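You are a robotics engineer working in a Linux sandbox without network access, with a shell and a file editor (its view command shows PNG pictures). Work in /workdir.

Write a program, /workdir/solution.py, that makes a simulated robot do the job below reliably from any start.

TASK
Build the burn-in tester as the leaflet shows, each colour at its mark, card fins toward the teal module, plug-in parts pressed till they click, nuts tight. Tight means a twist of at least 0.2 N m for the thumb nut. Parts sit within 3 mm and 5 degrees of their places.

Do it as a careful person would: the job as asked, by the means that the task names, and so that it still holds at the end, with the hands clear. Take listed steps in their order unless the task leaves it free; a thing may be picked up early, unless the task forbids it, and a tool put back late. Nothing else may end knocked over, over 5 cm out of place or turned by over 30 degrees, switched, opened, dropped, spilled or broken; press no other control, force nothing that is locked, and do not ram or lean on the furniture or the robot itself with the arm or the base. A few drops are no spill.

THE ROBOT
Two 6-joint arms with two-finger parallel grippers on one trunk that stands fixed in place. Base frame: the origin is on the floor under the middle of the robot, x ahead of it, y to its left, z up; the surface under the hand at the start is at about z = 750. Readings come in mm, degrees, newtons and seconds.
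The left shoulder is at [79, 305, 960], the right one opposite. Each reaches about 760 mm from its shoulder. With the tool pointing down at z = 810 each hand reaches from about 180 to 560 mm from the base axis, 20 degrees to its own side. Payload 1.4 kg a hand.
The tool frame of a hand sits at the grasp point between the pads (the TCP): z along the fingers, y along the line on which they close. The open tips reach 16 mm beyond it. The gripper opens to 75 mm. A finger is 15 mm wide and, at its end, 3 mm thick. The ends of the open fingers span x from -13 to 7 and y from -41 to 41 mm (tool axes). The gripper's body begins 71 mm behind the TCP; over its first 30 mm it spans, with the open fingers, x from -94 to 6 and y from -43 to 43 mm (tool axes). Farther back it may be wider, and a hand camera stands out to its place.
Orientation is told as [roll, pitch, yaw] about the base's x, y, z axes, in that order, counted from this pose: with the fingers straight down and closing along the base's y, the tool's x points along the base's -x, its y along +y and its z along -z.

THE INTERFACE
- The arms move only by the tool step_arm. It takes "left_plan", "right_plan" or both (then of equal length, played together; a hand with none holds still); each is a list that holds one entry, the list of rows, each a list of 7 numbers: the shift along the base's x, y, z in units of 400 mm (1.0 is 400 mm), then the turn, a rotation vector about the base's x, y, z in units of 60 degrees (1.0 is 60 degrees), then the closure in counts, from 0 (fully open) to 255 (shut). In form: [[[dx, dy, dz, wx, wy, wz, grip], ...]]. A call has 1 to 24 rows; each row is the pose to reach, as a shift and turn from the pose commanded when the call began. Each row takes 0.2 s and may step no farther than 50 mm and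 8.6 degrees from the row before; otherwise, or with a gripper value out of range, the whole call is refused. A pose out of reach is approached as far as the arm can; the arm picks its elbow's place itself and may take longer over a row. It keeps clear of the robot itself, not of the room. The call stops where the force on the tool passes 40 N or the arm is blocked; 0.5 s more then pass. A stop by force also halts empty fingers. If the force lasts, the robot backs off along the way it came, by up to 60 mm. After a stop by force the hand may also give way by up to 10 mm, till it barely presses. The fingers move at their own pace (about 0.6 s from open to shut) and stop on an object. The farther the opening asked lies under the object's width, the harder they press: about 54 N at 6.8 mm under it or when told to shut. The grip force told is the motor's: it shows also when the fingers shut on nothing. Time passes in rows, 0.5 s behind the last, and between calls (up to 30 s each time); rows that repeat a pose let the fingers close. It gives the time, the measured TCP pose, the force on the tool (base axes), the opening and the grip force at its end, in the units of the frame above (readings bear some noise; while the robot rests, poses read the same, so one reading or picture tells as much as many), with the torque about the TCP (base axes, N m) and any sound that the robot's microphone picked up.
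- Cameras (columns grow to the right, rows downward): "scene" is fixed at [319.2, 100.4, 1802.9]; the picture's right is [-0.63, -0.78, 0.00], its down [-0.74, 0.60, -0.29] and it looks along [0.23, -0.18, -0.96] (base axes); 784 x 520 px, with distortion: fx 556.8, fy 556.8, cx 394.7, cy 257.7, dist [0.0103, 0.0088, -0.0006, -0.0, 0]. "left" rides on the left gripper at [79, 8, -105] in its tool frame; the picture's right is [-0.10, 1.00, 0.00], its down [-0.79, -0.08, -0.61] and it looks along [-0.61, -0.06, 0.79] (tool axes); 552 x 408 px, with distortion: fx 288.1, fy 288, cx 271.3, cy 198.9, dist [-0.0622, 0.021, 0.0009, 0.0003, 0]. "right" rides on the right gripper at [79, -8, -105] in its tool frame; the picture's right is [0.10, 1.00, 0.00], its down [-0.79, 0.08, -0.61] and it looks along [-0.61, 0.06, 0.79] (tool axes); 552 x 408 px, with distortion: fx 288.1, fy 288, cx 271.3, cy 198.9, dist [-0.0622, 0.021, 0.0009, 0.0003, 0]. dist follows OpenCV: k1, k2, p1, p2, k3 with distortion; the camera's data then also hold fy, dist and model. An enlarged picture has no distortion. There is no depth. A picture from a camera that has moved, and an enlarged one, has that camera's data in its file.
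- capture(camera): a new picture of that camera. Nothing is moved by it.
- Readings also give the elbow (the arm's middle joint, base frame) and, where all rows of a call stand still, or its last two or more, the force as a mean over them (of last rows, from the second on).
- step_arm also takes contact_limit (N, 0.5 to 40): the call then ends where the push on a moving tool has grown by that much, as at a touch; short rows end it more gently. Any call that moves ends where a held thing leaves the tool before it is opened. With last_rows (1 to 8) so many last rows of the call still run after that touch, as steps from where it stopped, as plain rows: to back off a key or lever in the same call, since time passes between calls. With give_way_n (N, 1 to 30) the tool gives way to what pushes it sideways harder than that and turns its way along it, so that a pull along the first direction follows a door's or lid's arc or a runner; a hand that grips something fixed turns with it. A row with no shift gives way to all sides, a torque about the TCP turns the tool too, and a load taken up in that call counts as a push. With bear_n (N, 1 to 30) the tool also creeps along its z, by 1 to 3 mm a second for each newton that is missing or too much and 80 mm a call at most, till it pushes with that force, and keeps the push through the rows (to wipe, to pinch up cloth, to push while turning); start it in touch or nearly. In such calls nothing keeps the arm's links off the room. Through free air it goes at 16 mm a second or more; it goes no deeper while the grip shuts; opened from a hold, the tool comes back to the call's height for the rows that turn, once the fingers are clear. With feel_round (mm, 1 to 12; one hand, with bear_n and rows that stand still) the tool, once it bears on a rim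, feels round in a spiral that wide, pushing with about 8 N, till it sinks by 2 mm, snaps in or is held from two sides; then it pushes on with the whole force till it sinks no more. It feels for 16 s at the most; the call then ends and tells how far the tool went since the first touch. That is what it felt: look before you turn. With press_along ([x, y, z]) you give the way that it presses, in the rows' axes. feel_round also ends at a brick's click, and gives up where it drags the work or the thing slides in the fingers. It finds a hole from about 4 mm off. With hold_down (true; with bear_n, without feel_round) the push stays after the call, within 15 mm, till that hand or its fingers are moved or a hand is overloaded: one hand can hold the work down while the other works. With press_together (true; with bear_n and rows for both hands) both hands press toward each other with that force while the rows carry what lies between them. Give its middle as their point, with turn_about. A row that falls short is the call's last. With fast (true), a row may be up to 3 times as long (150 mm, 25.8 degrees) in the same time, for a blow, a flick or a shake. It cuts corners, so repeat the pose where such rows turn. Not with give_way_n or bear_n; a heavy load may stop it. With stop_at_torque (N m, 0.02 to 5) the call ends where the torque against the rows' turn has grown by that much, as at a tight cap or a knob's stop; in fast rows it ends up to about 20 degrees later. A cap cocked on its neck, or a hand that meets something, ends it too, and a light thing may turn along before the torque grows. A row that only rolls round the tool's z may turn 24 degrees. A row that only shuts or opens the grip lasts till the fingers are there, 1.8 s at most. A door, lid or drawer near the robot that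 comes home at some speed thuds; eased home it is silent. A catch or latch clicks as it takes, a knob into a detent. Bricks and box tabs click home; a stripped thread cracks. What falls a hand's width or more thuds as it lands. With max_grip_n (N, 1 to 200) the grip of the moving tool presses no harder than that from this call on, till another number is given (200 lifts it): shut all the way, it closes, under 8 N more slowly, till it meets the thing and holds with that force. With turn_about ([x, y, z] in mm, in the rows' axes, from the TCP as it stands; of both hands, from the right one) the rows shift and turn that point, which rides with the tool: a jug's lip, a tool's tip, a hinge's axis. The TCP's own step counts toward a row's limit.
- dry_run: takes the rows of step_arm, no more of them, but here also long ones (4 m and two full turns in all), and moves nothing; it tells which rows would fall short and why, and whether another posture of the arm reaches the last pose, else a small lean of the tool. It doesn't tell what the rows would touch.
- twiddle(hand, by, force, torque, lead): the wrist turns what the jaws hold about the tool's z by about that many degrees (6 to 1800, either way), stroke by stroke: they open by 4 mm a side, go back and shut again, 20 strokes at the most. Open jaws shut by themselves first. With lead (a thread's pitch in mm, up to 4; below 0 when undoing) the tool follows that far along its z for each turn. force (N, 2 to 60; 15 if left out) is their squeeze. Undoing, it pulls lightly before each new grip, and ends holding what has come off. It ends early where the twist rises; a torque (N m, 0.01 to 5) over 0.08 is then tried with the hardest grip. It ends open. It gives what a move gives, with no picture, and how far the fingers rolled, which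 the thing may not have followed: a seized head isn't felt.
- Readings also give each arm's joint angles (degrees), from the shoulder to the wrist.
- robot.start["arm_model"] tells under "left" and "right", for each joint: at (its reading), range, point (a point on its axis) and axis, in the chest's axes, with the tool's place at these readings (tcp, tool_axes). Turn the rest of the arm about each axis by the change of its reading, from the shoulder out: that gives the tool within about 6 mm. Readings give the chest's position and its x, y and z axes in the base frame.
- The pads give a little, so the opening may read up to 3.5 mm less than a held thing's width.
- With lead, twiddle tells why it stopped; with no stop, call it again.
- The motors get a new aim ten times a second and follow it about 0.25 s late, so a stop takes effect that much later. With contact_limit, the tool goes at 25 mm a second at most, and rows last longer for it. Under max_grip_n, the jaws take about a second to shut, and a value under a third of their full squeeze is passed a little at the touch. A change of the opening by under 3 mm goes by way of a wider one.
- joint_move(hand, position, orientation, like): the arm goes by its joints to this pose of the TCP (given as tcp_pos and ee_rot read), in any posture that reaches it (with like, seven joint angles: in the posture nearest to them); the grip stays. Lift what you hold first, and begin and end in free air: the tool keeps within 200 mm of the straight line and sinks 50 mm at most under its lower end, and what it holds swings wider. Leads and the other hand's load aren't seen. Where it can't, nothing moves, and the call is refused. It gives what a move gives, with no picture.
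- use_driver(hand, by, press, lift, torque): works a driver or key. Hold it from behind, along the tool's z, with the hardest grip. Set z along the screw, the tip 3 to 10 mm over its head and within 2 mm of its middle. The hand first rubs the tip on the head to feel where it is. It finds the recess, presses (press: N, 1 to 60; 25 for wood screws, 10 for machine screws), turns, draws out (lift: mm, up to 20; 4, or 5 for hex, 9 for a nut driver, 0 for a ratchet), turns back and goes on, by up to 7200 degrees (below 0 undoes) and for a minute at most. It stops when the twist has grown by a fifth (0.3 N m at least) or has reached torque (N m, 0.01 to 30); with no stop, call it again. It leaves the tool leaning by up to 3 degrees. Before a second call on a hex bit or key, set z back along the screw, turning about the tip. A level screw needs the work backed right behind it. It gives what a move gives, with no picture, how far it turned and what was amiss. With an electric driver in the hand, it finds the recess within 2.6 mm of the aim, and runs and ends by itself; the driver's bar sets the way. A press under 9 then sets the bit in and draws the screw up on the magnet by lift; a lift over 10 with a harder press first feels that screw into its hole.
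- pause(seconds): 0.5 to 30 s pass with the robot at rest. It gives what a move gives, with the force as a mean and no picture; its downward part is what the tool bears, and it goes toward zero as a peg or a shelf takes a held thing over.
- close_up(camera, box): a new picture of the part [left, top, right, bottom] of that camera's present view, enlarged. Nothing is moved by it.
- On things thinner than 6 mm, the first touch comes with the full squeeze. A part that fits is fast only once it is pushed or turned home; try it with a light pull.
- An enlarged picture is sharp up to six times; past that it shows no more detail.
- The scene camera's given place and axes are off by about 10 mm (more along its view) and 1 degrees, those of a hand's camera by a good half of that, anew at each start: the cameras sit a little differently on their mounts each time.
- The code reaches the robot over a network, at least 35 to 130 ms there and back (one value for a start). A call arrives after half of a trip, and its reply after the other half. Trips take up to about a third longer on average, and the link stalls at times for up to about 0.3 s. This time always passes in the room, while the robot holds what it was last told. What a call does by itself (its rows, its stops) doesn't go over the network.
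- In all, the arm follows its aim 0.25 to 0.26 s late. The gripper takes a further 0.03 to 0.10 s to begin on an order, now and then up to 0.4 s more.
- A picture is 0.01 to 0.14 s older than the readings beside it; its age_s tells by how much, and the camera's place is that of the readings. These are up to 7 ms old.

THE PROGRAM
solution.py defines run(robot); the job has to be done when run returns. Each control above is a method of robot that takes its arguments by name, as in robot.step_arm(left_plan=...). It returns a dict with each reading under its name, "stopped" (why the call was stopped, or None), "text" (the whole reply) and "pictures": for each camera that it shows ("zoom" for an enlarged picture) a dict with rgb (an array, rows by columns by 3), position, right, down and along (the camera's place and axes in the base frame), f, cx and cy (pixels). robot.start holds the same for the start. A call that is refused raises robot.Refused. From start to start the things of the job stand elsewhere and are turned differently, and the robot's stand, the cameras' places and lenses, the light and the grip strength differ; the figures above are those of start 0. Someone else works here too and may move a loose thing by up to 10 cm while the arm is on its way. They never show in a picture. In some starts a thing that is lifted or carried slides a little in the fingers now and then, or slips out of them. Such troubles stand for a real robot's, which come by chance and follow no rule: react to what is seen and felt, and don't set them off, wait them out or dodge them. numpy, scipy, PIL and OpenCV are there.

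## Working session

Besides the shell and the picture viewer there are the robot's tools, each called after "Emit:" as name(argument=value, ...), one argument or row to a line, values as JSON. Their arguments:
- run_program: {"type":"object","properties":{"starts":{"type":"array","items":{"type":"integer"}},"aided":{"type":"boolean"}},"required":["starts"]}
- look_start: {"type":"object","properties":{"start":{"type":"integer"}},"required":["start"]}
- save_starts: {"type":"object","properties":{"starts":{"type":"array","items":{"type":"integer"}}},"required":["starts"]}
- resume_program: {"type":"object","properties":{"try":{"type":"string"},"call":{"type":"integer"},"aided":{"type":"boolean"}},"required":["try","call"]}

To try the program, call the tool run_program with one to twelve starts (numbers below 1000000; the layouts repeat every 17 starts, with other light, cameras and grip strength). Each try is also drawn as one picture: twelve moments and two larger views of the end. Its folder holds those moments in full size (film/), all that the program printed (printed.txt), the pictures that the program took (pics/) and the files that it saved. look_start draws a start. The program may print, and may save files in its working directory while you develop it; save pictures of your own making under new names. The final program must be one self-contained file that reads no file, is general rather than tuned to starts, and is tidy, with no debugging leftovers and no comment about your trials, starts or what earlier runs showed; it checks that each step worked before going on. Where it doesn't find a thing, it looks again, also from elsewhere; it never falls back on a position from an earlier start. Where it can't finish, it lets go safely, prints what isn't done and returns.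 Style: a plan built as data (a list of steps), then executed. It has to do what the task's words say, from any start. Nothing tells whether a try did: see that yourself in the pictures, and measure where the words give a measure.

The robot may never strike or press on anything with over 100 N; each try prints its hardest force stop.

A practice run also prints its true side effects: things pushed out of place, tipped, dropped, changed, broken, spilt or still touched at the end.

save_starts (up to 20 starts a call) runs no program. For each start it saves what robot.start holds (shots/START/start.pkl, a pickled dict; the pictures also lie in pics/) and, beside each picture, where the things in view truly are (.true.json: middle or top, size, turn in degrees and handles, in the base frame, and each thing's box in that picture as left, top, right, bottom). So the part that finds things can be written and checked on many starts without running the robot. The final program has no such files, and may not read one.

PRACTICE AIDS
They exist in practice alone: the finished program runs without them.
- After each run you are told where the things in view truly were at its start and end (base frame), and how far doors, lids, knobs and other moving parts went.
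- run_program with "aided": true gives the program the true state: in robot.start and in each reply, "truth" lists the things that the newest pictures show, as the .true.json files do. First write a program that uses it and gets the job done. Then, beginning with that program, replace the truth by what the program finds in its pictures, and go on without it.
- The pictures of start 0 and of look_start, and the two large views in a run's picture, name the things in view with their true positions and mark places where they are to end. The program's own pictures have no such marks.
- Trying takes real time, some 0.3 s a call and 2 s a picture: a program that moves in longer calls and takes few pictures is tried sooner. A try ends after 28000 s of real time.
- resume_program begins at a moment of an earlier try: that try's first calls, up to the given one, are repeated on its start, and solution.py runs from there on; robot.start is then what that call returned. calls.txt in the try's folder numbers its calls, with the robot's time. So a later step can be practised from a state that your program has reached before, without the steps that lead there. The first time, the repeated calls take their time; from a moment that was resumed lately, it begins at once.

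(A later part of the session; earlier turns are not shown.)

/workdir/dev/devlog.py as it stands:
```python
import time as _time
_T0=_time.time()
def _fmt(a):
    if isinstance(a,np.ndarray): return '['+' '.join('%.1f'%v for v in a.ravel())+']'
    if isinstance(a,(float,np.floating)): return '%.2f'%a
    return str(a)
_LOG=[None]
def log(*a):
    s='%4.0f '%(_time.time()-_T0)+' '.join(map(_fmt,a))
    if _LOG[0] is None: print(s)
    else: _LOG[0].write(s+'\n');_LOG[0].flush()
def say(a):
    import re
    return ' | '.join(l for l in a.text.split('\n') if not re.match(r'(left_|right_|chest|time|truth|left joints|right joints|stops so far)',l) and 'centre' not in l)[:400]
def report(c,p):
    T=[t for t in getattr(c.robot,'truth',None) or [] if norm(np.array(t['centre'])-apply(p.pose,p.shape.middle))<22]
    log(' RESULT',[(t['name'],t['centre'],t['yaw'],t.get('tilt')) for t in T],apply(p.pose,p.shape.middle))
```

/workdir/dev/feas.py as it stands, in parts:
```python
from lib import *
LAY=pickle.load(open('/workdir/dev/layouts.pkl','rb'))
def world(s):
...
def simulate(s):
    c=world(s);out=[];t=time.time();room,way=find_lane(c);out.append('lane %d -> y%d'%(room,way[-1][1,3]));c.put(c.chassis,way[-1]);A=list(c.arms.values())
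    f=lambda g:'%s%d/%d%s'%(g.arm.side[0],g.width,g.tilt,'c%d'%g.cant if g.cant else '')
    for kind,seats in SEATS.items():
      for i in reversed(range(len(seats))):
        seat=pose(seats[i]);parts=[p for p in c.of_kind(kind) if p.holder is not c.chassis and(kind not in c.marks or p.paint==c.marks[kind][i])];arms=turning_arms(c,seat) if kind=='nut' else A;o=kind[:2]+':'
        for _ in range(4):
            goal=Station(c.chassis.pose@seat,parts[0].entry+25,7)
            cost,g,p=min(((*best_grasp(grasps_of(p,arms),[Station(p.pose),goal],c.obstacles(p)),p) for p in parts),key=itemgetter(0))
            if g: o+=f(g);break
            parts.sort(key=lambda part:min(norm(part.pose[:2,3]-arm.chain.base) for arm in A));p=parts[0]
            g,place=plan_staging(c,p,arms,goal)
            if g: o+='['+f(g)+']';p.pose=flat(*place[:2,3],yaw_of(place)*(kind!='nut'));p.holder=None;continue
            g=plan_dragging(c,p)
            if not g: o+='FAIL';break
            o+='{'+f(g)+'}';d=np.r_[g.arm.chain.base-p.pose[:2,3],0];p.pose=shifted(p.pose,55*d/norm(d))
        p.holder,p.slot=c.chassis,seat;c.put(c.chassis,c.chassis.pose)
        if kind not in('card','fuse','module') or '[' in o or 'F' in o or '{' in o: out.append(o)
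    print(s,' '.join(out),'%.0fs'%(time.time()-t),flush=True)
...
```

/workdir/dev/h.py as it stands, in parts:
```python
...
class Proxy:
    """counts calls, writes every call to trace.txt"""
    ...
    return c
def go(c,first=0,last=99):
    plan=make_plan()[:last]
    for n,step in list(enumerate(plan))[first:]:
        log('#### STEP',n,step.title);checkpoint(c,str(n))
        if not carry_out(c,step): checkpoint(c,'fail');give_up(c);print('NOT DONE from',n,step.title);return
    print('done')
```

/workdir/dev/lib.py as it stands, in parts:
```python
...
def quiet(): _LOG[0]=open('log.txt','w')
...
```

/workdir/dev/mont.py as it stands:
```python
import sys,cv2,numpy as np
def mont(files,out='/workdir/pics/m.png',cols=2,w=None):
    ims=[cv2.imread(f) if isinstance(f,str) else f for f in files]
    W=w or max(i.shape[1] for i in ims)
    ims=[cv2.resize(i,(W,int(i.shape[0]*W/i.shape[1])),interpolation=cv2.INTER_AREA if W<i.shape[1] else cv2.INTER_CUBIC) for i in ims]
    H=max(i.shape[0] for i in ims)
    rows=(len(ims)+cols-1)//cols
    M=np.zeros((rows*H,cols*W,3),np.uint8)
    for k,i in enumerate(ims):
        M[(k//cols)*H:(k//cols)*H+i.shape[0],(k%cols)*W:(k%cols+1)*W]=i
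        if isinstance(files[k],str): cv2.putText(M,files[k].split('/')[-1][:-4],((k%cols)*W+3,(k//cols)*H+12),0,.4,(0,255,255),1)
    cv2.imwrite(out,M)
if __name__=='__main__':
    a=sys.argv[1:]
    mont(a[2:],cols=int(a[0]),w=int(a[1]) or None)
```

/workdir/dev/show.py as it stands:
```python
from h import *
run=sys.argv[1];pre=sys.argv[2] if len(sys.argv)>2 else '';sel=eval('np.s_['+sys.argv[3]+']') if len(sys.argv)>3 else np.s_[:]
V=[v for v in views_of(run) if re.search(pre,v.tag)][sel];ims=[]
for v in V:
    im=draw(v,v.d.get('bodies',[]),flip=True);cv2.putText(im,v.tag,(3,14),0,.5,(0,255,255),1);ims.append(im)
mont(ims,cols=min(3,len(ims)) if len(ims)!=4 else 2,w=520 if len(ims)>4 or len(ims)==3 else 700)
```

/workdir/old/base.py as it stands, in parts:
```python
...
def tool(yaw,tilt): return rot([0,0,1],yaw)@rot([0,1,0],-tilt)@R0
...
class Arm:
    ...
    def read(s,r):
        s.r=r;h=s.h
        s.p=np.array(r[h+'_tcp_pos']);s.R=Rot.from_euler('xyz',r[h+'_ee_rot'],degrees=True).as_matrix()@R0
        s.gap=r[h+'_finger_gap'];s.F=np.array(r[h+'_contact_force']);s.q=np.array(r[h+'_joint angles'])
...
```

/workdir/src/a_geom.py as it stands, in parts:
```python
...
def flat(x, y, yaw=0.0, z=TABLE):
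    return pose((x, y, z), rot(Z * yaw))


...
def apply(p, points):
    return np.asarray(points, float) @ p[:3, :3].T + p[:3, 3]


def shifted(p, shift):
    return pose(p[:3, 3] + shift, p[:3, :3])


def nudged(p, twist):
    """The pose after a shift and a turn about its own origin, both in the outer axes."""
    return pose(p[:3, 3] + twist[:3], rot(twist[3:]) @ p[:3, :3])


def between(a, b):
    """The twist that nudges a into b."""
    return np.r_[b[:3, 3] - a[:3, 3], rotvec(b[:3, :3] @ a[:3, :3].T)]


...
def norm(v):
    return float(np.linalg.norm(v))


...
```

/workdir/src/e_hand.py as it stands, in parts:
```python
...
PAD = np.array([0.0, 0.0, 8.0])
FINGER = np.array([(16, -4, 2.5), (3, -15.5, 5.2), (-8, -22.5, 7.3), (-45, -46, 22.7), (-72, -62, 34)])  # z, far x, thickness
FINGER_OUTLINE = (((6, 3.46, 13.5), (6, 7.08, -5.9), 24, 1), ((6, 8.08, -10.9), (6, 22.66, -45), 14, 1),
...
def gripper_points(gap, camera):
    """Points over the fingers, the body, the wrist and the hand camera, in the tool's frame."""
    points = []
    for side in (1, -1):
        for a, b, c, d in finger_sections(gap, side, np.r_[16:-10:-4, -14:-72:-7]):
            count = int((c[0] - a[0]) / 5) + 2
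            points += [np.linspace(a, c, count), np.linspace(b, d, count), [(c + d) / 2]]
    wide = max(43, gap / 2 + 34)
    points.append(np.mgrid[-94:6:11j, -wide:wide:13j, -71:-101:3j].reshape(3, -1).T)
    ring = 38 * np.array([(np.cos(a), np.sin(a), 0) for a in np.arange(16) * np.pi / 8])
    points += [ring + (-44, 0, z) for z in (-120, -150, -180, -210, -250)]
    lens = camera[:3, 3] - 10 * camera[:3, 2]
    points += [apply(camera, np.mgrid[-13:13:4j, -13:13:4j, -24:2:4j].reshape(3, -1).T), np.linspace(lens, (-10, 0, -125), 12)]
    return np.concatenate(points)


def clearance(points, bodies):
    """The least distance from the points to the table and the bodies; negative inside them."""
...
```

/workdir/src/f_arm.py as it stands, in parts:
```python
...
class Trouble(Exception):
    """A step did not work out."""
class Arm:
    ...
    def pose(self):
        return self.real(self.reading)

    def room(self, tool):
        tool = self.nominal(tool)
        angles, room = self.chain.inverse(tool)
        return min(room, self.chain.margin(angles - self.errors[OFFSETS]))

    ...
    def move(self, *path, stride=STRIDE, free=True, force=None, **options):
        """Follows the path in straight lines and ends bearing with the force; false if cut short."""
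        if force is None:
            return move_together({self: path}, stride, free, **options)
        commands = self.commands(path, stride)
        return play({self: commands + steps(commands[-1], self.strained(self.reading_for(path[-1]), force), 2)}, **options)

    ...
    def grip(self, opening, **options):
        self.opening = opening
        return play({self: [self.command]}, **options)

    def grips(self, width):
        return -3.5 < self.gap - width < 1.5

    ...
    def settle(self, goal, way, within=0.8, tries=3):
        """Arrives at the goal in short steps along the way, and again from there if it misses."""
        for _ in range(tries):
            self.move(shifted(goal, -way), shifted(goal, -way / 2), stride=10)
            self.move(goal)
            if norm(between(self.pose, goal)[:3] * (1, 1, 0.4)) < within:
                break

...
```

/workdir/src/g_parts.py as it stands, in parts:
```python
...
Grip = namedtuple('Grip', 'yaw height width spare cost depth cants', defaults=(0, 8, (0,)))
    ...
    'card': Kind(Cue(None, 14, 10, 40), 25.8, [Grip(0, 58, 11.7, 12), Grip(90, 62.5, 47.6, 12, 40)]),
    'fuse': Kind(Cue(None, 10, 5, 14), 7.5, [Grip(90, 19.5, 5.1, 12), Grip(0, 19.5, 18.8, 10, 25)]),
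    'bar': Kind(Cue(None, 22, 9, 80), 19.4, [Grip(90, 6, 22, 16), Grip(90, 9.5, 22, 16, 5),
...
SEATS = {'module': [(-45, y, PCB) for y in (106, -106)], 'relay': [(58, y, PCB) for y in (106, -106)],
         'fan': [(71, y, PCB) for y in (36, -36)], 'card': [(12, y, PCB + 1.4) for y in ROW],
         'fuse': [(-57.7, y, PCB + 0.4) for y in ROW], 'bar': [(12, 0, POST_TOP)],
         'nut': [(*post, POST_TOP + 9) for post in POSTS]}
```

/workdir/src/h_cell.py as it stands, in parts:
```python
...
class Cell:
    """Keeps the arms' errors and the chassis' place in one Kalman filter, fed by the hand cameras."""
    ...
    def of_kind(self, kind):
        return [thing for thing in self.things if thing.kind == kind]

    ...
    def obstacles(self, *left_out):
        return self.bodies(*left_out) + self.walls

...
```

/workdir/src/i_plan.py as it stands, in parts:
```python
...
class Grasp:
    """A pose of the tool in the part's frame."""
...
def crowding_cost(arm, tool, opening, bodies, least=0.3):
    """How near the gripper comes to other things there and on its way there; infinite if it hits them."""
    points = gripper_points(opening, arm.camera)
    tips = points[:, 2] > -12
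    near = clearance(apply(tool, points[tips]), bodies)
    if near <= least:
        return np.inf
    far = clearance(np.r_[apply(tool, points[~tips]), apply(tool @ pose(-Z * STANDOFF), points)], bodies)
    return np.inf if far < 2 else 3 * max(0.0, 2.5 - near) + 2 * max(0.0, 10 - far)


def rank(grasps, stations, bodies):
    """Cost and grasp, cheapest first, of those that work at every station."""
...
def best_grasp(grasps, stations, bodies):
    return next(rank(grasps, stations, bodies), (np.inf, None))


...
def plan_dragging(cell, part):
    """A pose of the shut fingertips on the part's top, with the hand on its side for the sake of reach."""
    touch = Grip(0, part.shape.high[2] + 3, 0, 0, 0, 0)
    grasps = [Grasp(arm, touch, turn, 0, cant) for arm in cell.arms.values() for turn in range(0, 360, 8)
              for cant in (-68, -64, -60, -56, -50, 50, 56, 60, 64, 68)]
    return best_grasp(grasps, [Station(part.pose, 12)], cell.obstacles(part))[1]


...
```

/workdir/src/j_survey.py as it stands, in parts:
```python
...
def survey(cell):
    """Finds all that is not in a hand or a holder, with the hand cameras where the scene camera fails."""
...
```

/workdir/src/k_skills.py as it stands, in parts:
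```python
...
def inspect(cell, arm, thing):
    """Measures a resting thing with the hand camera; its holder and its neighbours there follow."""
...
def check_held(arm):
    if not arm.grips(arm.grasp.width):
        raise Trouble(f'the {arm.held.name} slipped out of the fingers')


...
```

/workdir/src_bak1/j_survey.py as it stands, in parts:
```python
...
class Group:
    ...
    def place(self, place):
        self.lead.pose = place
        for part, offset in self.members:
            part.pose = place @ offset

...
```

```bash
cd /workdir; python3 - <<'E'
import re
def sub(f,a,b):
    s=open(f).read();assert s.count(a)==1,(f,a,s.count(a));open(f,'w').write(s.replace(a,b))
sub('src/e_hand.py',"FINGER = np.array([(16, -4, 2.5), (3, -15.5, 5.2), (-8, -22.5, 7.3), (-45, -46, 22.7), (-72, -62, 34)])  # z, far x, thickness",
"FINGER = np.array([(16, -4, 2.5), (3, -15.5, 5.2), (-8, -26, 7.3), (-27, -45, 15), (-45, -72, 22.7), (-52, -94, 26),\n                   (-66, -94, 30)])  # z, far x, thickness")
sub('src/e_hand.py',"np.r_[16:-10:-4, -14:-72:-7]","np.r_[16:-10:-4, -12:-66:-5]")
sub('src/e_hand.py',"""    wide = max(43, gap / 2 + 34)
    points.append(np.mgrid[-94:6:11j, -wide:wide:13j, -71:-101:3j].reshape(3, -1).T)""","""    wide = max(43, gap / 2 + 30)
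    points.append(np.mgrid[-94:6:15j, -wide:wide:15j, -64:-101:2j].reshape(3, -1).T)""")
sub('src/e_hand.py',"            points += [np.linspace(a, c, count), np.linspace(b, d, count), [(c + d) / 2]]","            points += [np.linspace(a, c, count), np.linspace(b, d, count), np.linspace(a, b, 5)[1:-1], [(c + d) / 2]]")
sub('src/i_plan.py',"return np.inf if far < 2 else","return np.inf if far < 3 else")
sub('src/g_parts.py',"[Grip(90, 19.5, 5.1, 12), Grip(0, 19.5, 18.8, 10, 25)]","[Grip(90, 21, 5.1, 12), Grip(0, 21, 18.8, 10, 25)]")
E
cat > /tmp/a.py <<'E'
import sys;sys.path.insert(0,'/workdir/dev')
from feas import *
c=world(11);a=c.arms['right'];c.put(c.chassis,flat(398,-45));m=c.of_kind('module')[0]
print(len(gripper_points(30,a.camera)))
for t in (6,12,15,18,24,30):
    g=Grasp(a,m.grips[0],0,t);T=c.chassis.pose@pose(SEATS['module'][1])@g.pose
    print(t,[round(clearance(apply(shifted(T,Z*h),gripper_points(30,a.camera)[gripper_points(30,a.camera)[:,2]<-12]),[c.chassis.body]),1) for h in (0,3)])
E
python3 /tmp/a.py; sed -i "s/if kind not in('card','fuse','module') or/if kind not in('card','fuse') or/" dev/feas.py; (python3 dev/feas.py 0 1 2 3 4 5 6 7 8 > /tmp/f1 & python3 dev/feas.py 9 10 11 12 13 14 15 16 > /tmp/f2; wait; cat /tmp/f1 /tmp/f2)
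```

```text
1590
6 [-0.4, -0.4]
12 [-1.4, -1.4]
15 [1.9, 1.9]
18 [5.5, 5.8]
24 [13.4, 14.5]
30 [22.1, 23.3]
0 lane 18 -> y-74 mo:r30/24 mo:r30/24 re:r28/12 re:r28/18 fa:l60/40 fa:l60/24 ba:[r23/0c-26]r22/0 nu:[r24/51]r24/0 nu:{r0/0c-60}[r24/51]l24/0 15s
1 lane 4 -> y-16 mo:r30/24 mo:r30/24 re:r28/12 re:r28/24 fa:l60/24 fa:l60/18 ba:[r23/12c-20]r22/12 nu:[r24/51]r24/0 nu:[r24/51]l24/0 20s
2 lane 3 -> y-19 mo:r30/24 mo:r30/24 re:r28/12 re:r28/24 fa:l60/35 fa:l15/54 ba:[r23/12c-20]r22/12 nu:[r24/40]r24/0 nu:[r24/51]l24/0 21s
3 lane 26 -> y-70 mo:r30/24 mo:r30/24 re:r28/12 re:[r28/51]l28/12 fa:l60/40 fa:l60/44 ba:[r23/12c20]r22/0 nu:[r24/44]r24/0 nu:{r0/0c-50}[r24/48]l24/0 17s
4 lane 2 -> y-15 mo:r30/24 mo:r30/24 re:r28/12 re:r28/24 fa:l60/30 fa:l60/30 ba:[r23/12c-20]r22/12 nu:[r24/51]r24/0 nu:[r24/51]l24/0 19s
5 lane 21 -> y-48 mo:r30/24 mo:r30/24 re:r28/12 re:r28/18 fa:l60/30 fa:l60/35 ba:[r23/12c-20]r22/0 nu:[r24/51]r24/0 nu:{r0/0c-50}[r24/48]l24/0 19s
6 lane 33 -> y-42 mo:r30/24 mo:r30/24 re:r28/12 re:r28/24 fa:l60/40 fa:l60/48 ba:[r23/12c20]r22/0 nu:[r24/48]r24/0 nu:[r24/51]l24/0 13s
7 lane 14 -> y-33 mo:r30/24 mo:r30/24 re:r28/12 re:r28/24 fa:l60/30 fa:l60/35 ba:[r23/24c-20]r22/12 nu:[r24/44]r24/0 nu:[r24/51]l24/0 17s
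8 lane 25 -> y-74 mo:r30/24 mo:r30/24 re:r28/18 re:r28/24 fa:l60/40 fa:l60/35 ba:[r23/12c-20]r22/0 nu:[r24/40]r24/0 nu:[r24/51]l24/0 11s
9 lane 28 -> y-69 mo:r30/24 mo:r30/24 re:r28/12 re:r28/24 fa:l60/40 fa:l60/40 ba:[r23/6c-26]r22/0 nu:[r24/48]r24/0 nu:[r24/48]l24/0 14s
10 lane 28 -> y-101 mo:r30/24 mo:r30/24 re:r28/12 re:r28/24 fa:l60/54 fa:[r60/66]r60/12 ba:[r23/12c20]r22/0 nu:[r24/44]r24/0 nu:[r24/44]r24/0 12s
11 lane -13 -> y-18 mo:r30/24 mo:r30/30 re:r28/12 re:r28/24 fa:l60/40 fa:l60/44 ba:[r23/0c-20]r22/12 nu:[r24/44]r24/0 nu:[r24/48]l24/0 19s
12 lane 35 -> y-82 mo:r30/24 mo:r30/24 re:r28/12 re:r28/18 fa:l60/40 fa:l60/35 ba:[r23/12c20]r22/0 nu:[r24/40]r24/0 nu:[r24/48]r24/0 12s
13 lane 30 -> y-88 mo:r30/24 mo:r30/24 re:r28/12 re:r28/18 fa:l60/44 fa:l60/35 ba:[r23/12c20]r22/0 nu:[r24/48]r24/0 nu:[r24/51]r24/0 10s
14 lane 36 -> y-70 mo:r30/24 mo:r30/24 re:r28/12 re:r28/18 fa:l60/40 fa:l60/44 ba:[r23/0c-20]r22/0 nu:[r24/48]r24/0 nu:[r24/48]l24/0 11s
15 lane 25 -> y-85 mo:r30/24 mo:r30/24 re:r28/18 re:[r28/44]l28/12 fa:l60/40 fa:l60/35 ba:[r23/0c-20]r22/0 nu:[r24/44]r24/0 nu:[r24/48]r24/0 15s
16 lane 24 -> y-69 mo:r30/24 mo:r30/24 re:r28/18 re:r28/24 fa:l60/35 fa:l60/48 ba:[r23/6c-26]r22/0 nu:[r24/40]r24/0 nu:[r24/48]l24/0 12s
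```

```bash
cd /workdir; sed -n 418,445p runs/021_start0/log.txt | grep -v "locate [cfn]" | cut -c1-150; python3 dev/show.py 021_start0 "inspect bar" 0:6
```

```text
1049   locate bar 0.63 0.85 0.86 266 [734.4 -331.3 -0.0 0.0 -0.2 6.0]
1053 == drag bar right -50
1058 inspect bar right 1.00 161 [1.5 0.2 0.5 -0.1 -1.0 0.1]
1062  over [-0.4 1.1 6.0 -0.1 0.0 0.1]
1066  touch [-0.1 -0.8 -1.5 0.0 0.3 0.1] [0.3 0.6 3.6]
1074  dragged [-63.0 2.5 -8.0 0.1 1.2 -0.0] [4.0 -1.2 0.0]
1082 inspect bar right 0.94 97 [17.5 1.6 2.1 0.0 0.1 0.5]
1082 == drag bar right -50
1089 inspect bar right 0.98 190 [32.2 -2.9 1.5 0.3 -0.3 0.2]
1089 TROUBLE fit bar 1 of 1 the bar has moved
1130   locate bar rest 0.85 0.96 0.94 162 [651.1 -335.9 -0.2 0.0 -0.1 6.7]
1133   locate bar 0.84 0.86 0.87 267 [733.0 -329.7 3.6 0.3 -0.3 6.1]
1138 == drag bar right -50
1149 inspect bar right 0.99 161 [2.4 -0.2 0.5 -0.1 -1.0 0.1]
1156  over [0.8 -0.2 6.4 0.0 -0.2 -0.1]
1159  touch [-0.1 -0.4 -0.5 0.2 0.1 -0.1] [6.4 0.9 1.8]
1169  dragged [-63.3 2.7 -8.7 0.2 1.0 -0.2] [4.7 0.3 -0.4]
1177 inspect bar right 0.94 67 [-26.2 -3.2 -2.4 0.0 -0.0 0.9]
1178 == drag bar right -50
1187 inspect bar right 0.74 74 [0.7 -15.4 -0.5 0.0 0.1 0.1]
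```

View /workdir/pics/m.png

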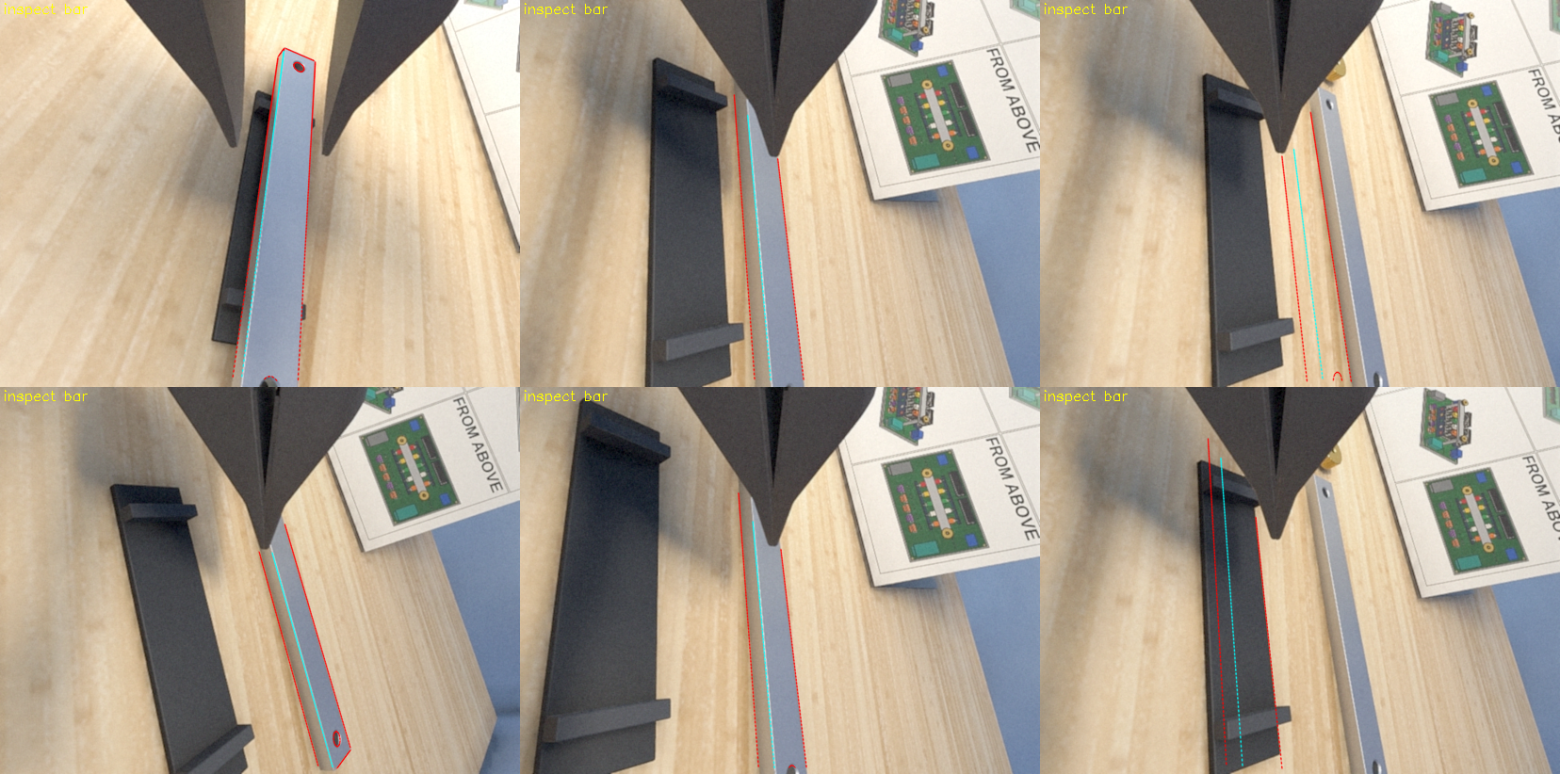

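```bash
cd /workdir; cat > /tmp/a.py <<'E'
import sys;sys.path.insert(0,'/workdir/dev')
from feas import *
for s in range(17):
    c=world(s);a=c.arms['right'];b=c.of_kind('bar')[0];o=[]
    for cant in (0,8,12,16,20,22,24,26):
        best=max((a.room(b.pose@pose((0,dy,0))@Grasp(a,Grip(90,4.5,23,8,0,7),f,t,sg*cant).pose),f,t,sg) for f in (0,180) for t in (0,6,12,18,24,30,40) for sg in (1,-1) for dy in (0,))
        o.append('%d:%.0f/%d'%(cant,best[0],best[2]))
    print(s,between(flat(0,0),b.pose)[[0,1,5]],' '.join(o))
E
python3 /tmp/a.py
```

```text
0 [ 696. -336.    7.] 0:-90/40 8:-57/40 12:-40/40 16:-24/30 20:-7/30 22:1/30 24:9/30 26:17/30
1 [ 644. -331.  -10.] 0:-46/30 8:-11/30 12:6/24 16:24/24 20:41/24 22:49/24 24:57/24 26:65/24
2 [ 645. -339.  -10.] 0:-48/30 8:-14/24 12:4/24 16:21/24 20:38/24 22:47/24 24:55/24 26:63/24
3 [ 653. -340.    3.] 0:-55/30 8:-21/30 12:-3/24 16:14/24 20:31/24 22:39/24 24:48/24 26:56/24
4 [ 660. -298.   -4.] 0:-65/24 8:-29/24 12:-12/18 16:6/18 20:23/18 22:32/18 24:40/18 26:48/18
5 [ 644. -344.   -3.] 0:-52/6 8:-17/12 12:1/12 16:18/12 20:36/12 22:44/12 24:53/12 26:61/12
6 [ 662. -338.    2.] 0:-66/30 8:-31/24 12:-13/24 16:4/24 20:21/24 22:29/24 24:38/24 26:46/24
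7 [ 649. -316.  -14.] 0:-38/40 8:-5/40 12:12/40 16:28/40 20:44/40 22:52/30 24:60/30 26:68/30
8 [ 636. -362.    2.] 0:-39/30 8:-4/30 12:13/30 16:30/30 20:47/24 22:56/24 24:64/24 26:72/24
9 [ 659. -384.   -8.] 0:-72/12 8:-36/12 12:-18/12 16:-1/12 20:17/12 22:25/12 24:34/12 26:42/12
10 [ 651. -361.   -2.] 0:-59/24 8:-24/18 12:-6/18 16:11/18 20:29/18 22:37/18 24:46/18 26:54/18
11 [ 655. -404.    9.] 0:-36/40 8:-4/40 12:12/40 16:27/40 20:43/40 22:50/40 24:57/40 26:64/40
12 [ 650. -400.   -6.] 0:-64/0 8:-28/18 12:-11/18 16:7/18 20:24/18 22:33/18 24:41/18 26:49/18
13 [ 651. -389.   -2.] 0:-59/30 8:-24/30 12:-7/24 16:10/24 20:28/24 22:36/24 24:44/24 26:52/24
14 [ 659. -374.    7.] 0:-48/40 8:-15/40 12:1/40 16:17/40 20:33/40 22:41/40 24:48/40 26:56/40
15 [ 656. -364.   11.] 0:-36/40 8:-4/40 12:12/40 16:28/40 20:44/40 22:51/40 24:58/40 26:66/40
16 [ 672. -398.   -1.] 0:-78/40 8:-44/30 12:-27/30 16:-10/30 20:7/30 22:15/24 24:24/24 26:32/24
```

```bash
cd /workdir; cat > dev/ed.py <<'E'
def sub(f,a,b,n=1):
    f='/workdir/src/'+[x for x in __import__('os').listdir('/workdir/src') if x.startswith(f+'_')][0]
    s=open(f).read();assert s.count(a)==n,(f,a,s.count(a));open(f,'w').write(s.replace(a,b))
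E
python3 - <<'E'
import sys;sys.path.insert(0,'/workdir/dev')
from ed import sub
sub('g',"""Grip(90, 4.5, 23, 8, 0, 4, (-34, -30, -26, -20, 20, 26, 30, 34))]),""",
"""Grip(90, 4.5, 23, 7, 0, 6.5, (-21, -19, -16, 16, 19, 21)),
                                             Grip(90, 4.5, 23, 7, 40, 6.5, (-35, -31, -27, -24, 24, 27, 31, 35))]),""")
sub('i',"""cost += crowding_cost(grasp.arm, tool, min(grasp.opening, grasp.width + station.spare), bodies)""",
"""opening = min(grasp.opening, grasp.width + station.spare)
            cost += crowding_cost(grasp.arm, tool, opening, bodies, -2.0 if grasp.cant else 0.3)""")
sub('i',"def crowding_cost(arm, tool, opening, bodies, least=0.3):","def crowding_cost(arm, tool, opening, bodies, least):")
sub('k',"""    arm.move(goal, stride=7)
    log(' at', between(goal, arm.pose))
    if norm(between(goal, arm.pose)[:3]) > 1.5:
        arm.settle(goal, 8 * goal[:3, 2], 1.5, 2)
    arm.grip(0, max_grip_n=200)
    log(' gripped', between(goal, arm.pose), arm.gap)
    if not arm.grips(grasp.width):
        raise Trouble(f'the fingers missed the {thing.name}')
""","""    arm.move(goal, stride=7, free=not grasp.cant)
    log(' at', between(goal, arm.pose), arm.force)
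    if norm(between(goal, arm.pose)[:3] * (1, 1, not grasp.cant)) > 1.5:
        arm.settle(goal, 8 * goal[:3, 2], 1.5, 2)
    arm.grip(0, max_grip_n=200)
    if 1 < arm.gap - grasp.width < 5:  # the fingertips have met the holder
        log(' too low', between(goal, arm.pose), arm.gap)
        arm.grip(grasp.opening)
        arm.settle(shifted(goal, Z * 2), -Z * 5, 1.5, 2)
        arm.grip(0)
    log(' gripped', between(goal, arm.pose), arm.gap)
    if not arm.grips(grasp.width):
        raise Trouble(f'the fingers missed the {thing.name}')
""")
sub('k',"""    arm.move(shifted(arm.pose, Z * 28), stride=7, free=False)
    check_held(arm)""","""    lifted = shifted(arm.pose, Z * 28)
    arm.move(lifted, stride=7, free=False)
    if grasp.cant:  # such a grip is less sure, so the part is brought nearer before it goes higher
        arm.move(shifted(lifted, 70 * arm.inward(lifted)), stride=20)
    log(' lifted', arm.gap)
    check_held(arm)""")
sub('k',"""    inward = np.r_[arm.chain.base - part.pose[:2, 3], 0]
    inward /= norm(inward)
""","""    inward = arm.inward(part.pose)
""")
sub('k',"""    cell.put(part, shifted(part.pose, 55 * inward))
    inspect(cell, arm, part)""","""    cell.put(part, shifted(part.pose, 55 * inward))
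    survey(cell)""")
sub('f',"""    def eased(self, tool, room=10):
        \"\"\"The pose tipped, or else drawn in, as little as it takes to lie well within reach.\"\"\"
        outward = np.r_[tool[:2, 3] - self.chain.base, 0] / norm(tool[:2, 3] - self.chain.base)
        for draw in range(0, 200, 15):
            for tip in sorted(range(-30, 31, 2), key=abs):
                eased = nudged(tool, np.r_[-draw * outward, tip * np.cross(outward, Z)])""",
"""    def inward(self, place):
        \"\"\"The level direction from a place toward the shoulder.\"\"\"
        return np.r_[self.chain.base - place[:2, 3], 0] / norm(self.chain.base - place[:2, 3])

    def eased(self, tool, room=10):
        \"\"\"The pose tipped, or else drawn in, as little as it takes to lie well within reach.\"\"\"
        inward = self.inward(tool)
        for draw in range(0, 200, 15):
            for tip in sorted(range(-30, 31, 2), key=abs):
                eased = nudged(tool, np.r_[draw * inward, tip * np.cross(Z, inward)])""")
E
python3 - <<'E'
s=open('/workdir/dev/h.py').read()
s=s.replace("def go(c,first=0,last=99):","def go(c,first=0,last=99,skip=()):").replace("        log('#### STEP'","        if n in skip: continue\n        log('#### STEP'")
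open('/workdir/dev/h.py','w').write(s)
E
python3 dev/feas.py 0 9 16 1 | cut -c1-200
cat > solution.py <<'E'
import sys;sys.path.insert(0,'/workdir/dev')
from h import *
import lib
lib.ATTEMPTS=2
def run(robot):
    quiet();go(Cell(Proxy(robot)),skip=range(4,20))
E
```

```text
0 lane 18 -> y-74 mo:r30/24 mo:r30/24 re:r28/12 re:r28/18 fa:l60/40 fa:l60/24 ba:[r23/12c31]r22/0 nu:[r24/51]r24/0 nu:{r0/0c-60}[r24/51]l24/0 15s
9 lane 28 -> y-69 mo:r30/24 mo:r30/24 re:r28/12 re:r28/24 fa:l60/40 fa:l60/40 ba:[r23/12c-21]r22/0 nu:[r24/48]r24/0 nu:[r24/48]l24/0 14s
16 lane 24 -> y-69 mo:r30/24 mo:r30/24 re:r28/18 re:r28/24 fa:l60/35 fa:l60/48 ba:[r23/24c21]r22/0 nu:[r24/40]r24/0 nu:[r24/48]l24/0 12s
1 lane 4 -> y-16 mo:r30/24 mo:r30/24 re:r28/12 re:r28/24 fa:l60/24 fa:l60/18 ba:[r23/12c-19]r22/12 nu:[r24/51]r24/0 nu:[r24/51]l24/0 19s
```

Emit:
run_program(
  starts=[0,3,16],
  aided=true,
)

```text
start 0: the program ran to its end; ended at 512 s after 279 calls; force stops 0; side effects: none; picture: runs/024_start0/film.png
truly, at the start (base frame, mm): retaining bar middle [696.0, -336.0, 766.0], turned -83.0 degrees; fan cartridge middle [590.0, 283.0, 784.0], turned -56.0 degrees; fan cartridge middle [643.0, 203.0, 784.0], turned -56.0 degrees; plug-in relay middle [554.0, -280.0, 767.0], turned -127.0 degrees; plug-in relay middle [562.0, -387.0, 767.0], turned -125.0 degrees; power module middle [614.0, -304.0, 763.0], turned -98.0 degrees; network module middle [619.0, -240.0, 763.0], turned -76.0 degrees; red computer card middle [474.0, 170.0, 786.0], turned -90.0 degrees; yellow computer card middle [473.0, 106.0, 786.0], turned -90.0 degrees; green computer card middle [474.0, 234.0, 786.0], turned -90.0 degrees; white computer card middle [473.0, 138.0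, 786.0], turned -90.0 degrees; orange computer card middle [474.0, 202.0, 786.0], turned -90.0 degrees; purple blade fuse middle [479.0, -288.0, 764.0], turned -109.0 degrees; orange blade fuse middle [491.0, -254.0, 764.0], turned -109.0 degrees; orange blade fuse middle [467.0, -322.0, 764.0], turned -109.0 degrees; purple blade fuse middle [444.0, -391.0, 764.0], turned -109.0 degrees
truly, at the end (base frame, mm): retaining bar middle [696.0, -336.0, 766.0], turned -83.0 degrees; fan cartridge middle [590.0, 283.0, 784.0], turned -56.0 degrees; fan cartridge middle [643.0, 203.0, 784.0], turned -56.0 degrees; plug-in relay middle [531.0, -272.0, 767.0], turned -111.0 degrees; plug-in relay middle [562.0, -387.0, 767.0], turned -125.0 degrees; power module middle [563.0, -289.0, 763.0], turned -111.0 degrees; network module middle [606.0, -238.0, 763.0], turned -78.0 degrees; red computer card middle [474.0, 170.0, 786.0], turned -90.0 degrees; yellow computer card middle [473.0, 106.0, 786.0], turned -90.0 degrees; green computer card middle [474.0, 234.0, 786.0], turned -90.0 degrees; white computer card middle [473.0, 138.0, 786.0], turned -90.0 degrees; orange computer card middle [474.0, 202.0, 786.0], turned -90.0 degrees; purple blade fuse middle [479.0, -288.0, 764.0], turned -109.0 degrees; orange blade fuse middle [491.0, -254.0, 764.0], turned -109.0 degrees; orange blade fuse middle [467.0, -322.0, 764.0], turned -109.0 degrees; purple blade fuse middle [444.0, -391.0, 764.0], turned -109.0 degrees
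fit bar 1 of 1: no hand can bring a bar to its seat
fit bar 1 of 1: no hand can bring a bar to its seat
NOT DONE from 20 fit bar 1 of 1

start 3: the program ran to its end; ended at 566 s after 280 calls; force stops 0; side effects: none; picture: runs/024_start3/film.png
truly, at the start (base frame, mm): retaining bar middle [653.0, -340.0, 766.0], turned -87.0 degrees; fan cartridge middle [693.0, 201.0, 784.0], turned -95.0 degrees; fan cartridge middle [684.0, 106.0, 784.0], turned -95.0 degrees; plug-in relay middle [545.0, -410.0, 767.0], turned -63.0 degrees; plug-in relay middle [695.0, -491.0, 767.0], turned -97.0 degrees; power module middle [582.0, -343.0, 763.0], turned -82.0 degrees; network module middle [575.0, -286.0, 763.0], turned -102.0 degrees; red computer card middle [539.0, 189.0, 786.0], turned -97.0 degrees; yellow computer card middle [531.0, 126.0, 786.0], turned -97.0 degrees; green computer card middle [546.0, 253.0, 786.0], turned -97.0 degrees; white computer card middle [535.0, 157.0, 786.0], turned -97.0 degrees; orange computer card middle [543.0, 221.0, 786.0], turned -97.0 degrees; purple blade fuse middle [455.0, -319.0, 764.0], turned -91.0 degrees; orange blade fuse middle [456.0, -283.0, 764.0], turned -91.0 degrees; orange blade fuse middle [455.0, -355.0, 764.0], turned -91.0 degrees; purple blade fuse middle [454.0, -427.0, 764.0], turned -91.0 degrees
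truly, at the end (base frame, mm): retaining bar middle [652.0, -340.0, 766.0], turned -87.0 degrees; fan cartridge middle [693.0, 201.0, 784.0], turned -95.0 degrees; fan cartridge middle [684.0, 106.0, 784.0], turned -95.0 degrees; plug-in relay middle [545.0, -410.0, 767.0], turned -63.0 degrees; plug-in relay middle [695.0, -491.0, 767.0], turned -97.0 degrees; power module middle [562.0, -365.0, 763.0], turned -40.0 degrees; network module middle [545.0, -272.0, 763.0], turned -117.0 degrees; red computer card middle [539.0, 189.0, 786.0], turned -97.0 degrees; yellow computer card middle [531.0, 126.0, 786.0], turned -97.0 degrees; green computer card middle [546.0, 253.0, 786.0], turned -97.0 degrees; white computer card middle [535.0, 157.0, 786.0], turned -97.0 degrees; orange computer card middle [543.0, 221.0, 786.0], turned -97.0 degrees; purple blade fuse middle [455.0, -319.0, 764.0], turned -91.0 degrees; orange blade fuse middle [456.0, -283.0, 764.0], turned -91.0 degrees; orange blade fuse middle [455.0, -355.0, 764.0], turned -91.0 degrees; purple blade fuse middle [454.0, -427.0, 764.0], turned -91.0 degrees
fit bar 1 of 1: no hand can bring a bar to its seat
fit bar 1 of 1: no hand can bring a bar to its seat
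NOT DONE from 20 fit bar 1 of 1

start 16: the program ran to its end; ended at 565 s after 282 calls; force stops 0; side effects: none; picture: runs/024_start16/film.png
truly, at the start (base frame, mm): retaining bar middle [672.0, -398.0, 766.0], turned -91.0 degrees; fan cartridge middle [634.0, 212.0, 784.0], turned -73.0 degrees; fan cartridge middle [662.0, 120.0, 784.0], turned -73.0 degrees; plug-in relay middle [625.0, -386.0, 767.0], turned -97.0 degrees; plug-in relay middle [570.0, -466.0, 767.0], turned -100.0 degrees; power module middle [561.0, -354.0, 763.0], turned -99.0 degrees; network module middle [568.0, -265.0, 763.0], turned -90.0 degrees; red computer card middle [516.0, 184.0, 786.0], turned -86.0 degrees; yellow computer card middle [520.0, 120.0, 786.0], turned -86.0 degrees; green computer card middle [511.0, 248.0, 786.0], turned -86.0 degrees; white computer card middle [518.0, 152.0, 786.0], turned -86.0 degrees; orange computer card middle [514.0, 216.0, 786.0], turned -86.0 degrees; purple blade fuse middle [474.0, -318.0, 764.0], turned -97.0 degrees; orange blade fuse middle [479.0, -282.0, 764.0], turned -97.0 degrees; orange blade fuse middle [470.0, -354.0, 764.0], turned -97.0 degrees; purple blade fuse middle [461.0, -425.0, 764.0], turned -97.0 degrees
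truly, at the end (base frame, mm): retaining bar middle [672.0, -398.0, 766.0], turned -91.0 degrees; fan cartridge middle [634.0, 212.0, 784.0], turned -73.0 degrees; fan cartridge middle [662.0, 120.0, 784.0], turned -73.0 degrees; plug-in relay middle [568.0, -391.0, 768.0], turned -42.0 degrees; plug-in relay middle [570.0, -466.0, 767.0], turned -100.0 degrees; power module middle [539.0, -349.0, 763.0], turned -119.0 degrees; network module middle [568.0, -265.0, 763.0], turned -90.0 degrees; red computer card middle [516.0, 184.0, 786.0], turned -86.0 degrees; yellow computer card middle [520.0, 120.0, 786.0], turned -86.0 degrees; green computer card middle [511.0, 248.0, 786.0], turned -86.0 degrees; white computer card middle [518.0, 152.0, 786.0], turned -86.0 degrees; orange computer card middle [514.0, 216.0, 786.0], turned -86.0 degrees; purple blade fuse middle [474.0, -318.0, 764.0], turned -97.0 degrees; orange blade fuse middle [479.0, -282.0, 764.0], turned -97.0 degrees; orange blade fuse middle [470.0, -354.0, 764.0], turned -97.0 degrees; purple blade fuse middle [461.0, -425.0, 764.0], turned -97.0 degrees
fit bar 1 of 1: no hand can bring a bar to its seat
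fit bar 1 of 1: no hand can bring a bar to its seat
NOT DONE from 20 fit bar 1 of 1
```

```bash
cd /workdir; for s in 0 3 16; do echo start $s; sed -n '/STEP 20/,$p' runs/024_start$s/log.txt | grep -v locate | head -12 | cut -c1-140; done; git status 2>/dev/null | head -2; ls runs | tail -4
```

```text
start 0
 239 #### STEP 20 fit bar 1 of 1
 239 CHECKPOINT 20 69
 252 == drag bar right -50
 265 inspect bar right 0.94 211 [1.1 2.9 -0.2 -0.0 -0.9 0.5]
 271  over [1.4 -0.7 7.5 0.1 -0.3 -0.0]
 272  touch [-0.0 1.7 -2.7 0.2 0.1 0.2] [-7.9 -2.3 5.0]
 277  dragged [-68.7 3.4 -14.9 0.4 2.9 0.2] [3.4 0.2 -0.2]
 332 == drag bar right -50
 343 inspect bar right 0.95 208 [0.8 3.0 -0.6 -0.0 -1.0 0.5]
 346  over [1.3 0.1 8.3 0.2 -0.6 -0.0]
 348  touch [-0.5 1.9 -1.3 -0.2 0.3 0.4] [5.8 0.6 1.0]
 351  dragged [-70.2 4.0 -18.0 0.3 3.6 0.6] [3.9 0.5 -0.9]
start 3
 239 #### STEP 20 fit bar 1 of 1
 239 CHECKPOINT 20 69
 262 == drag bar right -50
 280 inspect bar right 0.94 260 [0.1 0.3 0.9 -0.2 -0.6 0.1]
 283  over [-0.3 0.0 3.4 0.1 0.1 0.1]
 284  touch [0.6 0.3 -2.6 0.1 0.0 0.1] [3.7 2.0 2.6]
 288  dragged [-66.1 5.4 -14.1 0.5 2.2 0.2] [3.6 -0.6 -1.2]
 357 == drag bar right -50
 369 inspect bar right 0.95 260 [1.0 0.1 0.7 -0.4 0.4 -0.2]
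 374  over [0.1 0.7 4.2 -0.0 0.0 0.1]
 375  touch [-2.1 0.0 -2.9 0.1 0.5 -0.1] [-3.4 -1.8 3.8]
 377  dragged [-68.3 5.5 -14.8 0.8 3.0 0.1] [2.3 0.0 -0.8]
start 16
 227 #### STEP 20 fit bar 1 of 1
 227 CHECKPOINT 20 69
 230 == drag bar right 50
 236 inspect bar right 0.95 175 [1.8 2.6 -0.8 -0.1 -1.2 0.6]
 239  over [0.5 0.0 5.8 0.0 -0.1 -0.0]
 240  touch [1.4 -0.6 -1.3 -0.1 -0.1 -0.0] [-5.9 2.9 4.6]
 243  dragged [-57.6 6.5 -1.4 -0.2 -0.4 -0.0] [4.0 -1.7 1.0]
 317 == drag bar right -50
 335 inspect bar right 1.00 194 [3.0 1.8 0.3 -0.1 -1.0 0.3]
 339  over [0.2 -0.6 5.2 -0.0 0.1 0.2]
 341  touch [-0.0 2.2 -0.8 0.3 0.0 0.2] [5.0 0.4 1.7]
 343  dragged [-70.5 8.5 -20.2 1.0 3.4 0.4] [4.1 0.2 -0.5]
023_start11
024_start0
024_start16
024_start3
```

```bash
cd /workdir
python3 - <<'E'
import sys;sys.path.insert(0,'/workdir/dev')
from ed import sub
sub('i',"""    return best_grasp(grasps, [Station(part.pose, 12)], cell.obstacles(part))[1]""",
"""    for _, grasp in rank(grasps, [Station(part.pose, 12)], cell.obstacles(part)):
        way = [shifted(part.pose, DRAG * share * grasp.arm.inward(part.pose)) for share in (0.5, 1)]
        if best_grasp([grasp], [Station(place, 12) for place in way], cell.obstacles(part))[1]:
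            return grasp
    return None""")
sub('i',"STANDOFF = 55.0\n","STANDOFF = 55.0\nDRAG = 55.0\n")
sub('k',"shifted(touch, 60 * inward)","shifted(touch, DRAG * inward)")
sub('k',"shifted(part.pose, 55 * inward)","shifted(part.pose, DRAG * inward)")
sub('k',"        grasp = plan_dragging(cell, parts[0])\n","        grasp = kind == 'nut' and plan_dragging(cell, parts[0])\n")
E
python3 dev/feas.py 0 3 5 | cut -c1-200; sed -i 's/skip=range(4,20)/skip=range(8,20)/' solution.py
```

```text
0 lane 18 -> y-74 mo:r30/24 mo:r30/24 re:r28/12 re:r28/18 fa:l60/40 fa:l60/24 ba:[r23/12c31]r22/0 nu:[r24/51]r24/0 nu:{r0/0c-60}[r24/51]l24/0 13s
3 lane 26 -> y-70 mo:r30/24 mo:r30/24 re:r28/12 re:[r28/51]l28/12 fa:l60/40 fa:l60/44 ba:[r23/0c-21]r22/0 nu:[r24/44]r24/0 nu:{r0/0c-50}[r24/48]l24/0 11s
5 lane 21 -> y-48 mo:r30/24 mo:r30/24 re:r28/12 re:r28/18 fa:l60/30 fa:l60/35 ba:[r23/12c-19]r22/0 nu:[r24/51]r24/0 nu:{r0/0c-50}[r24/48]l24/0 12s
```

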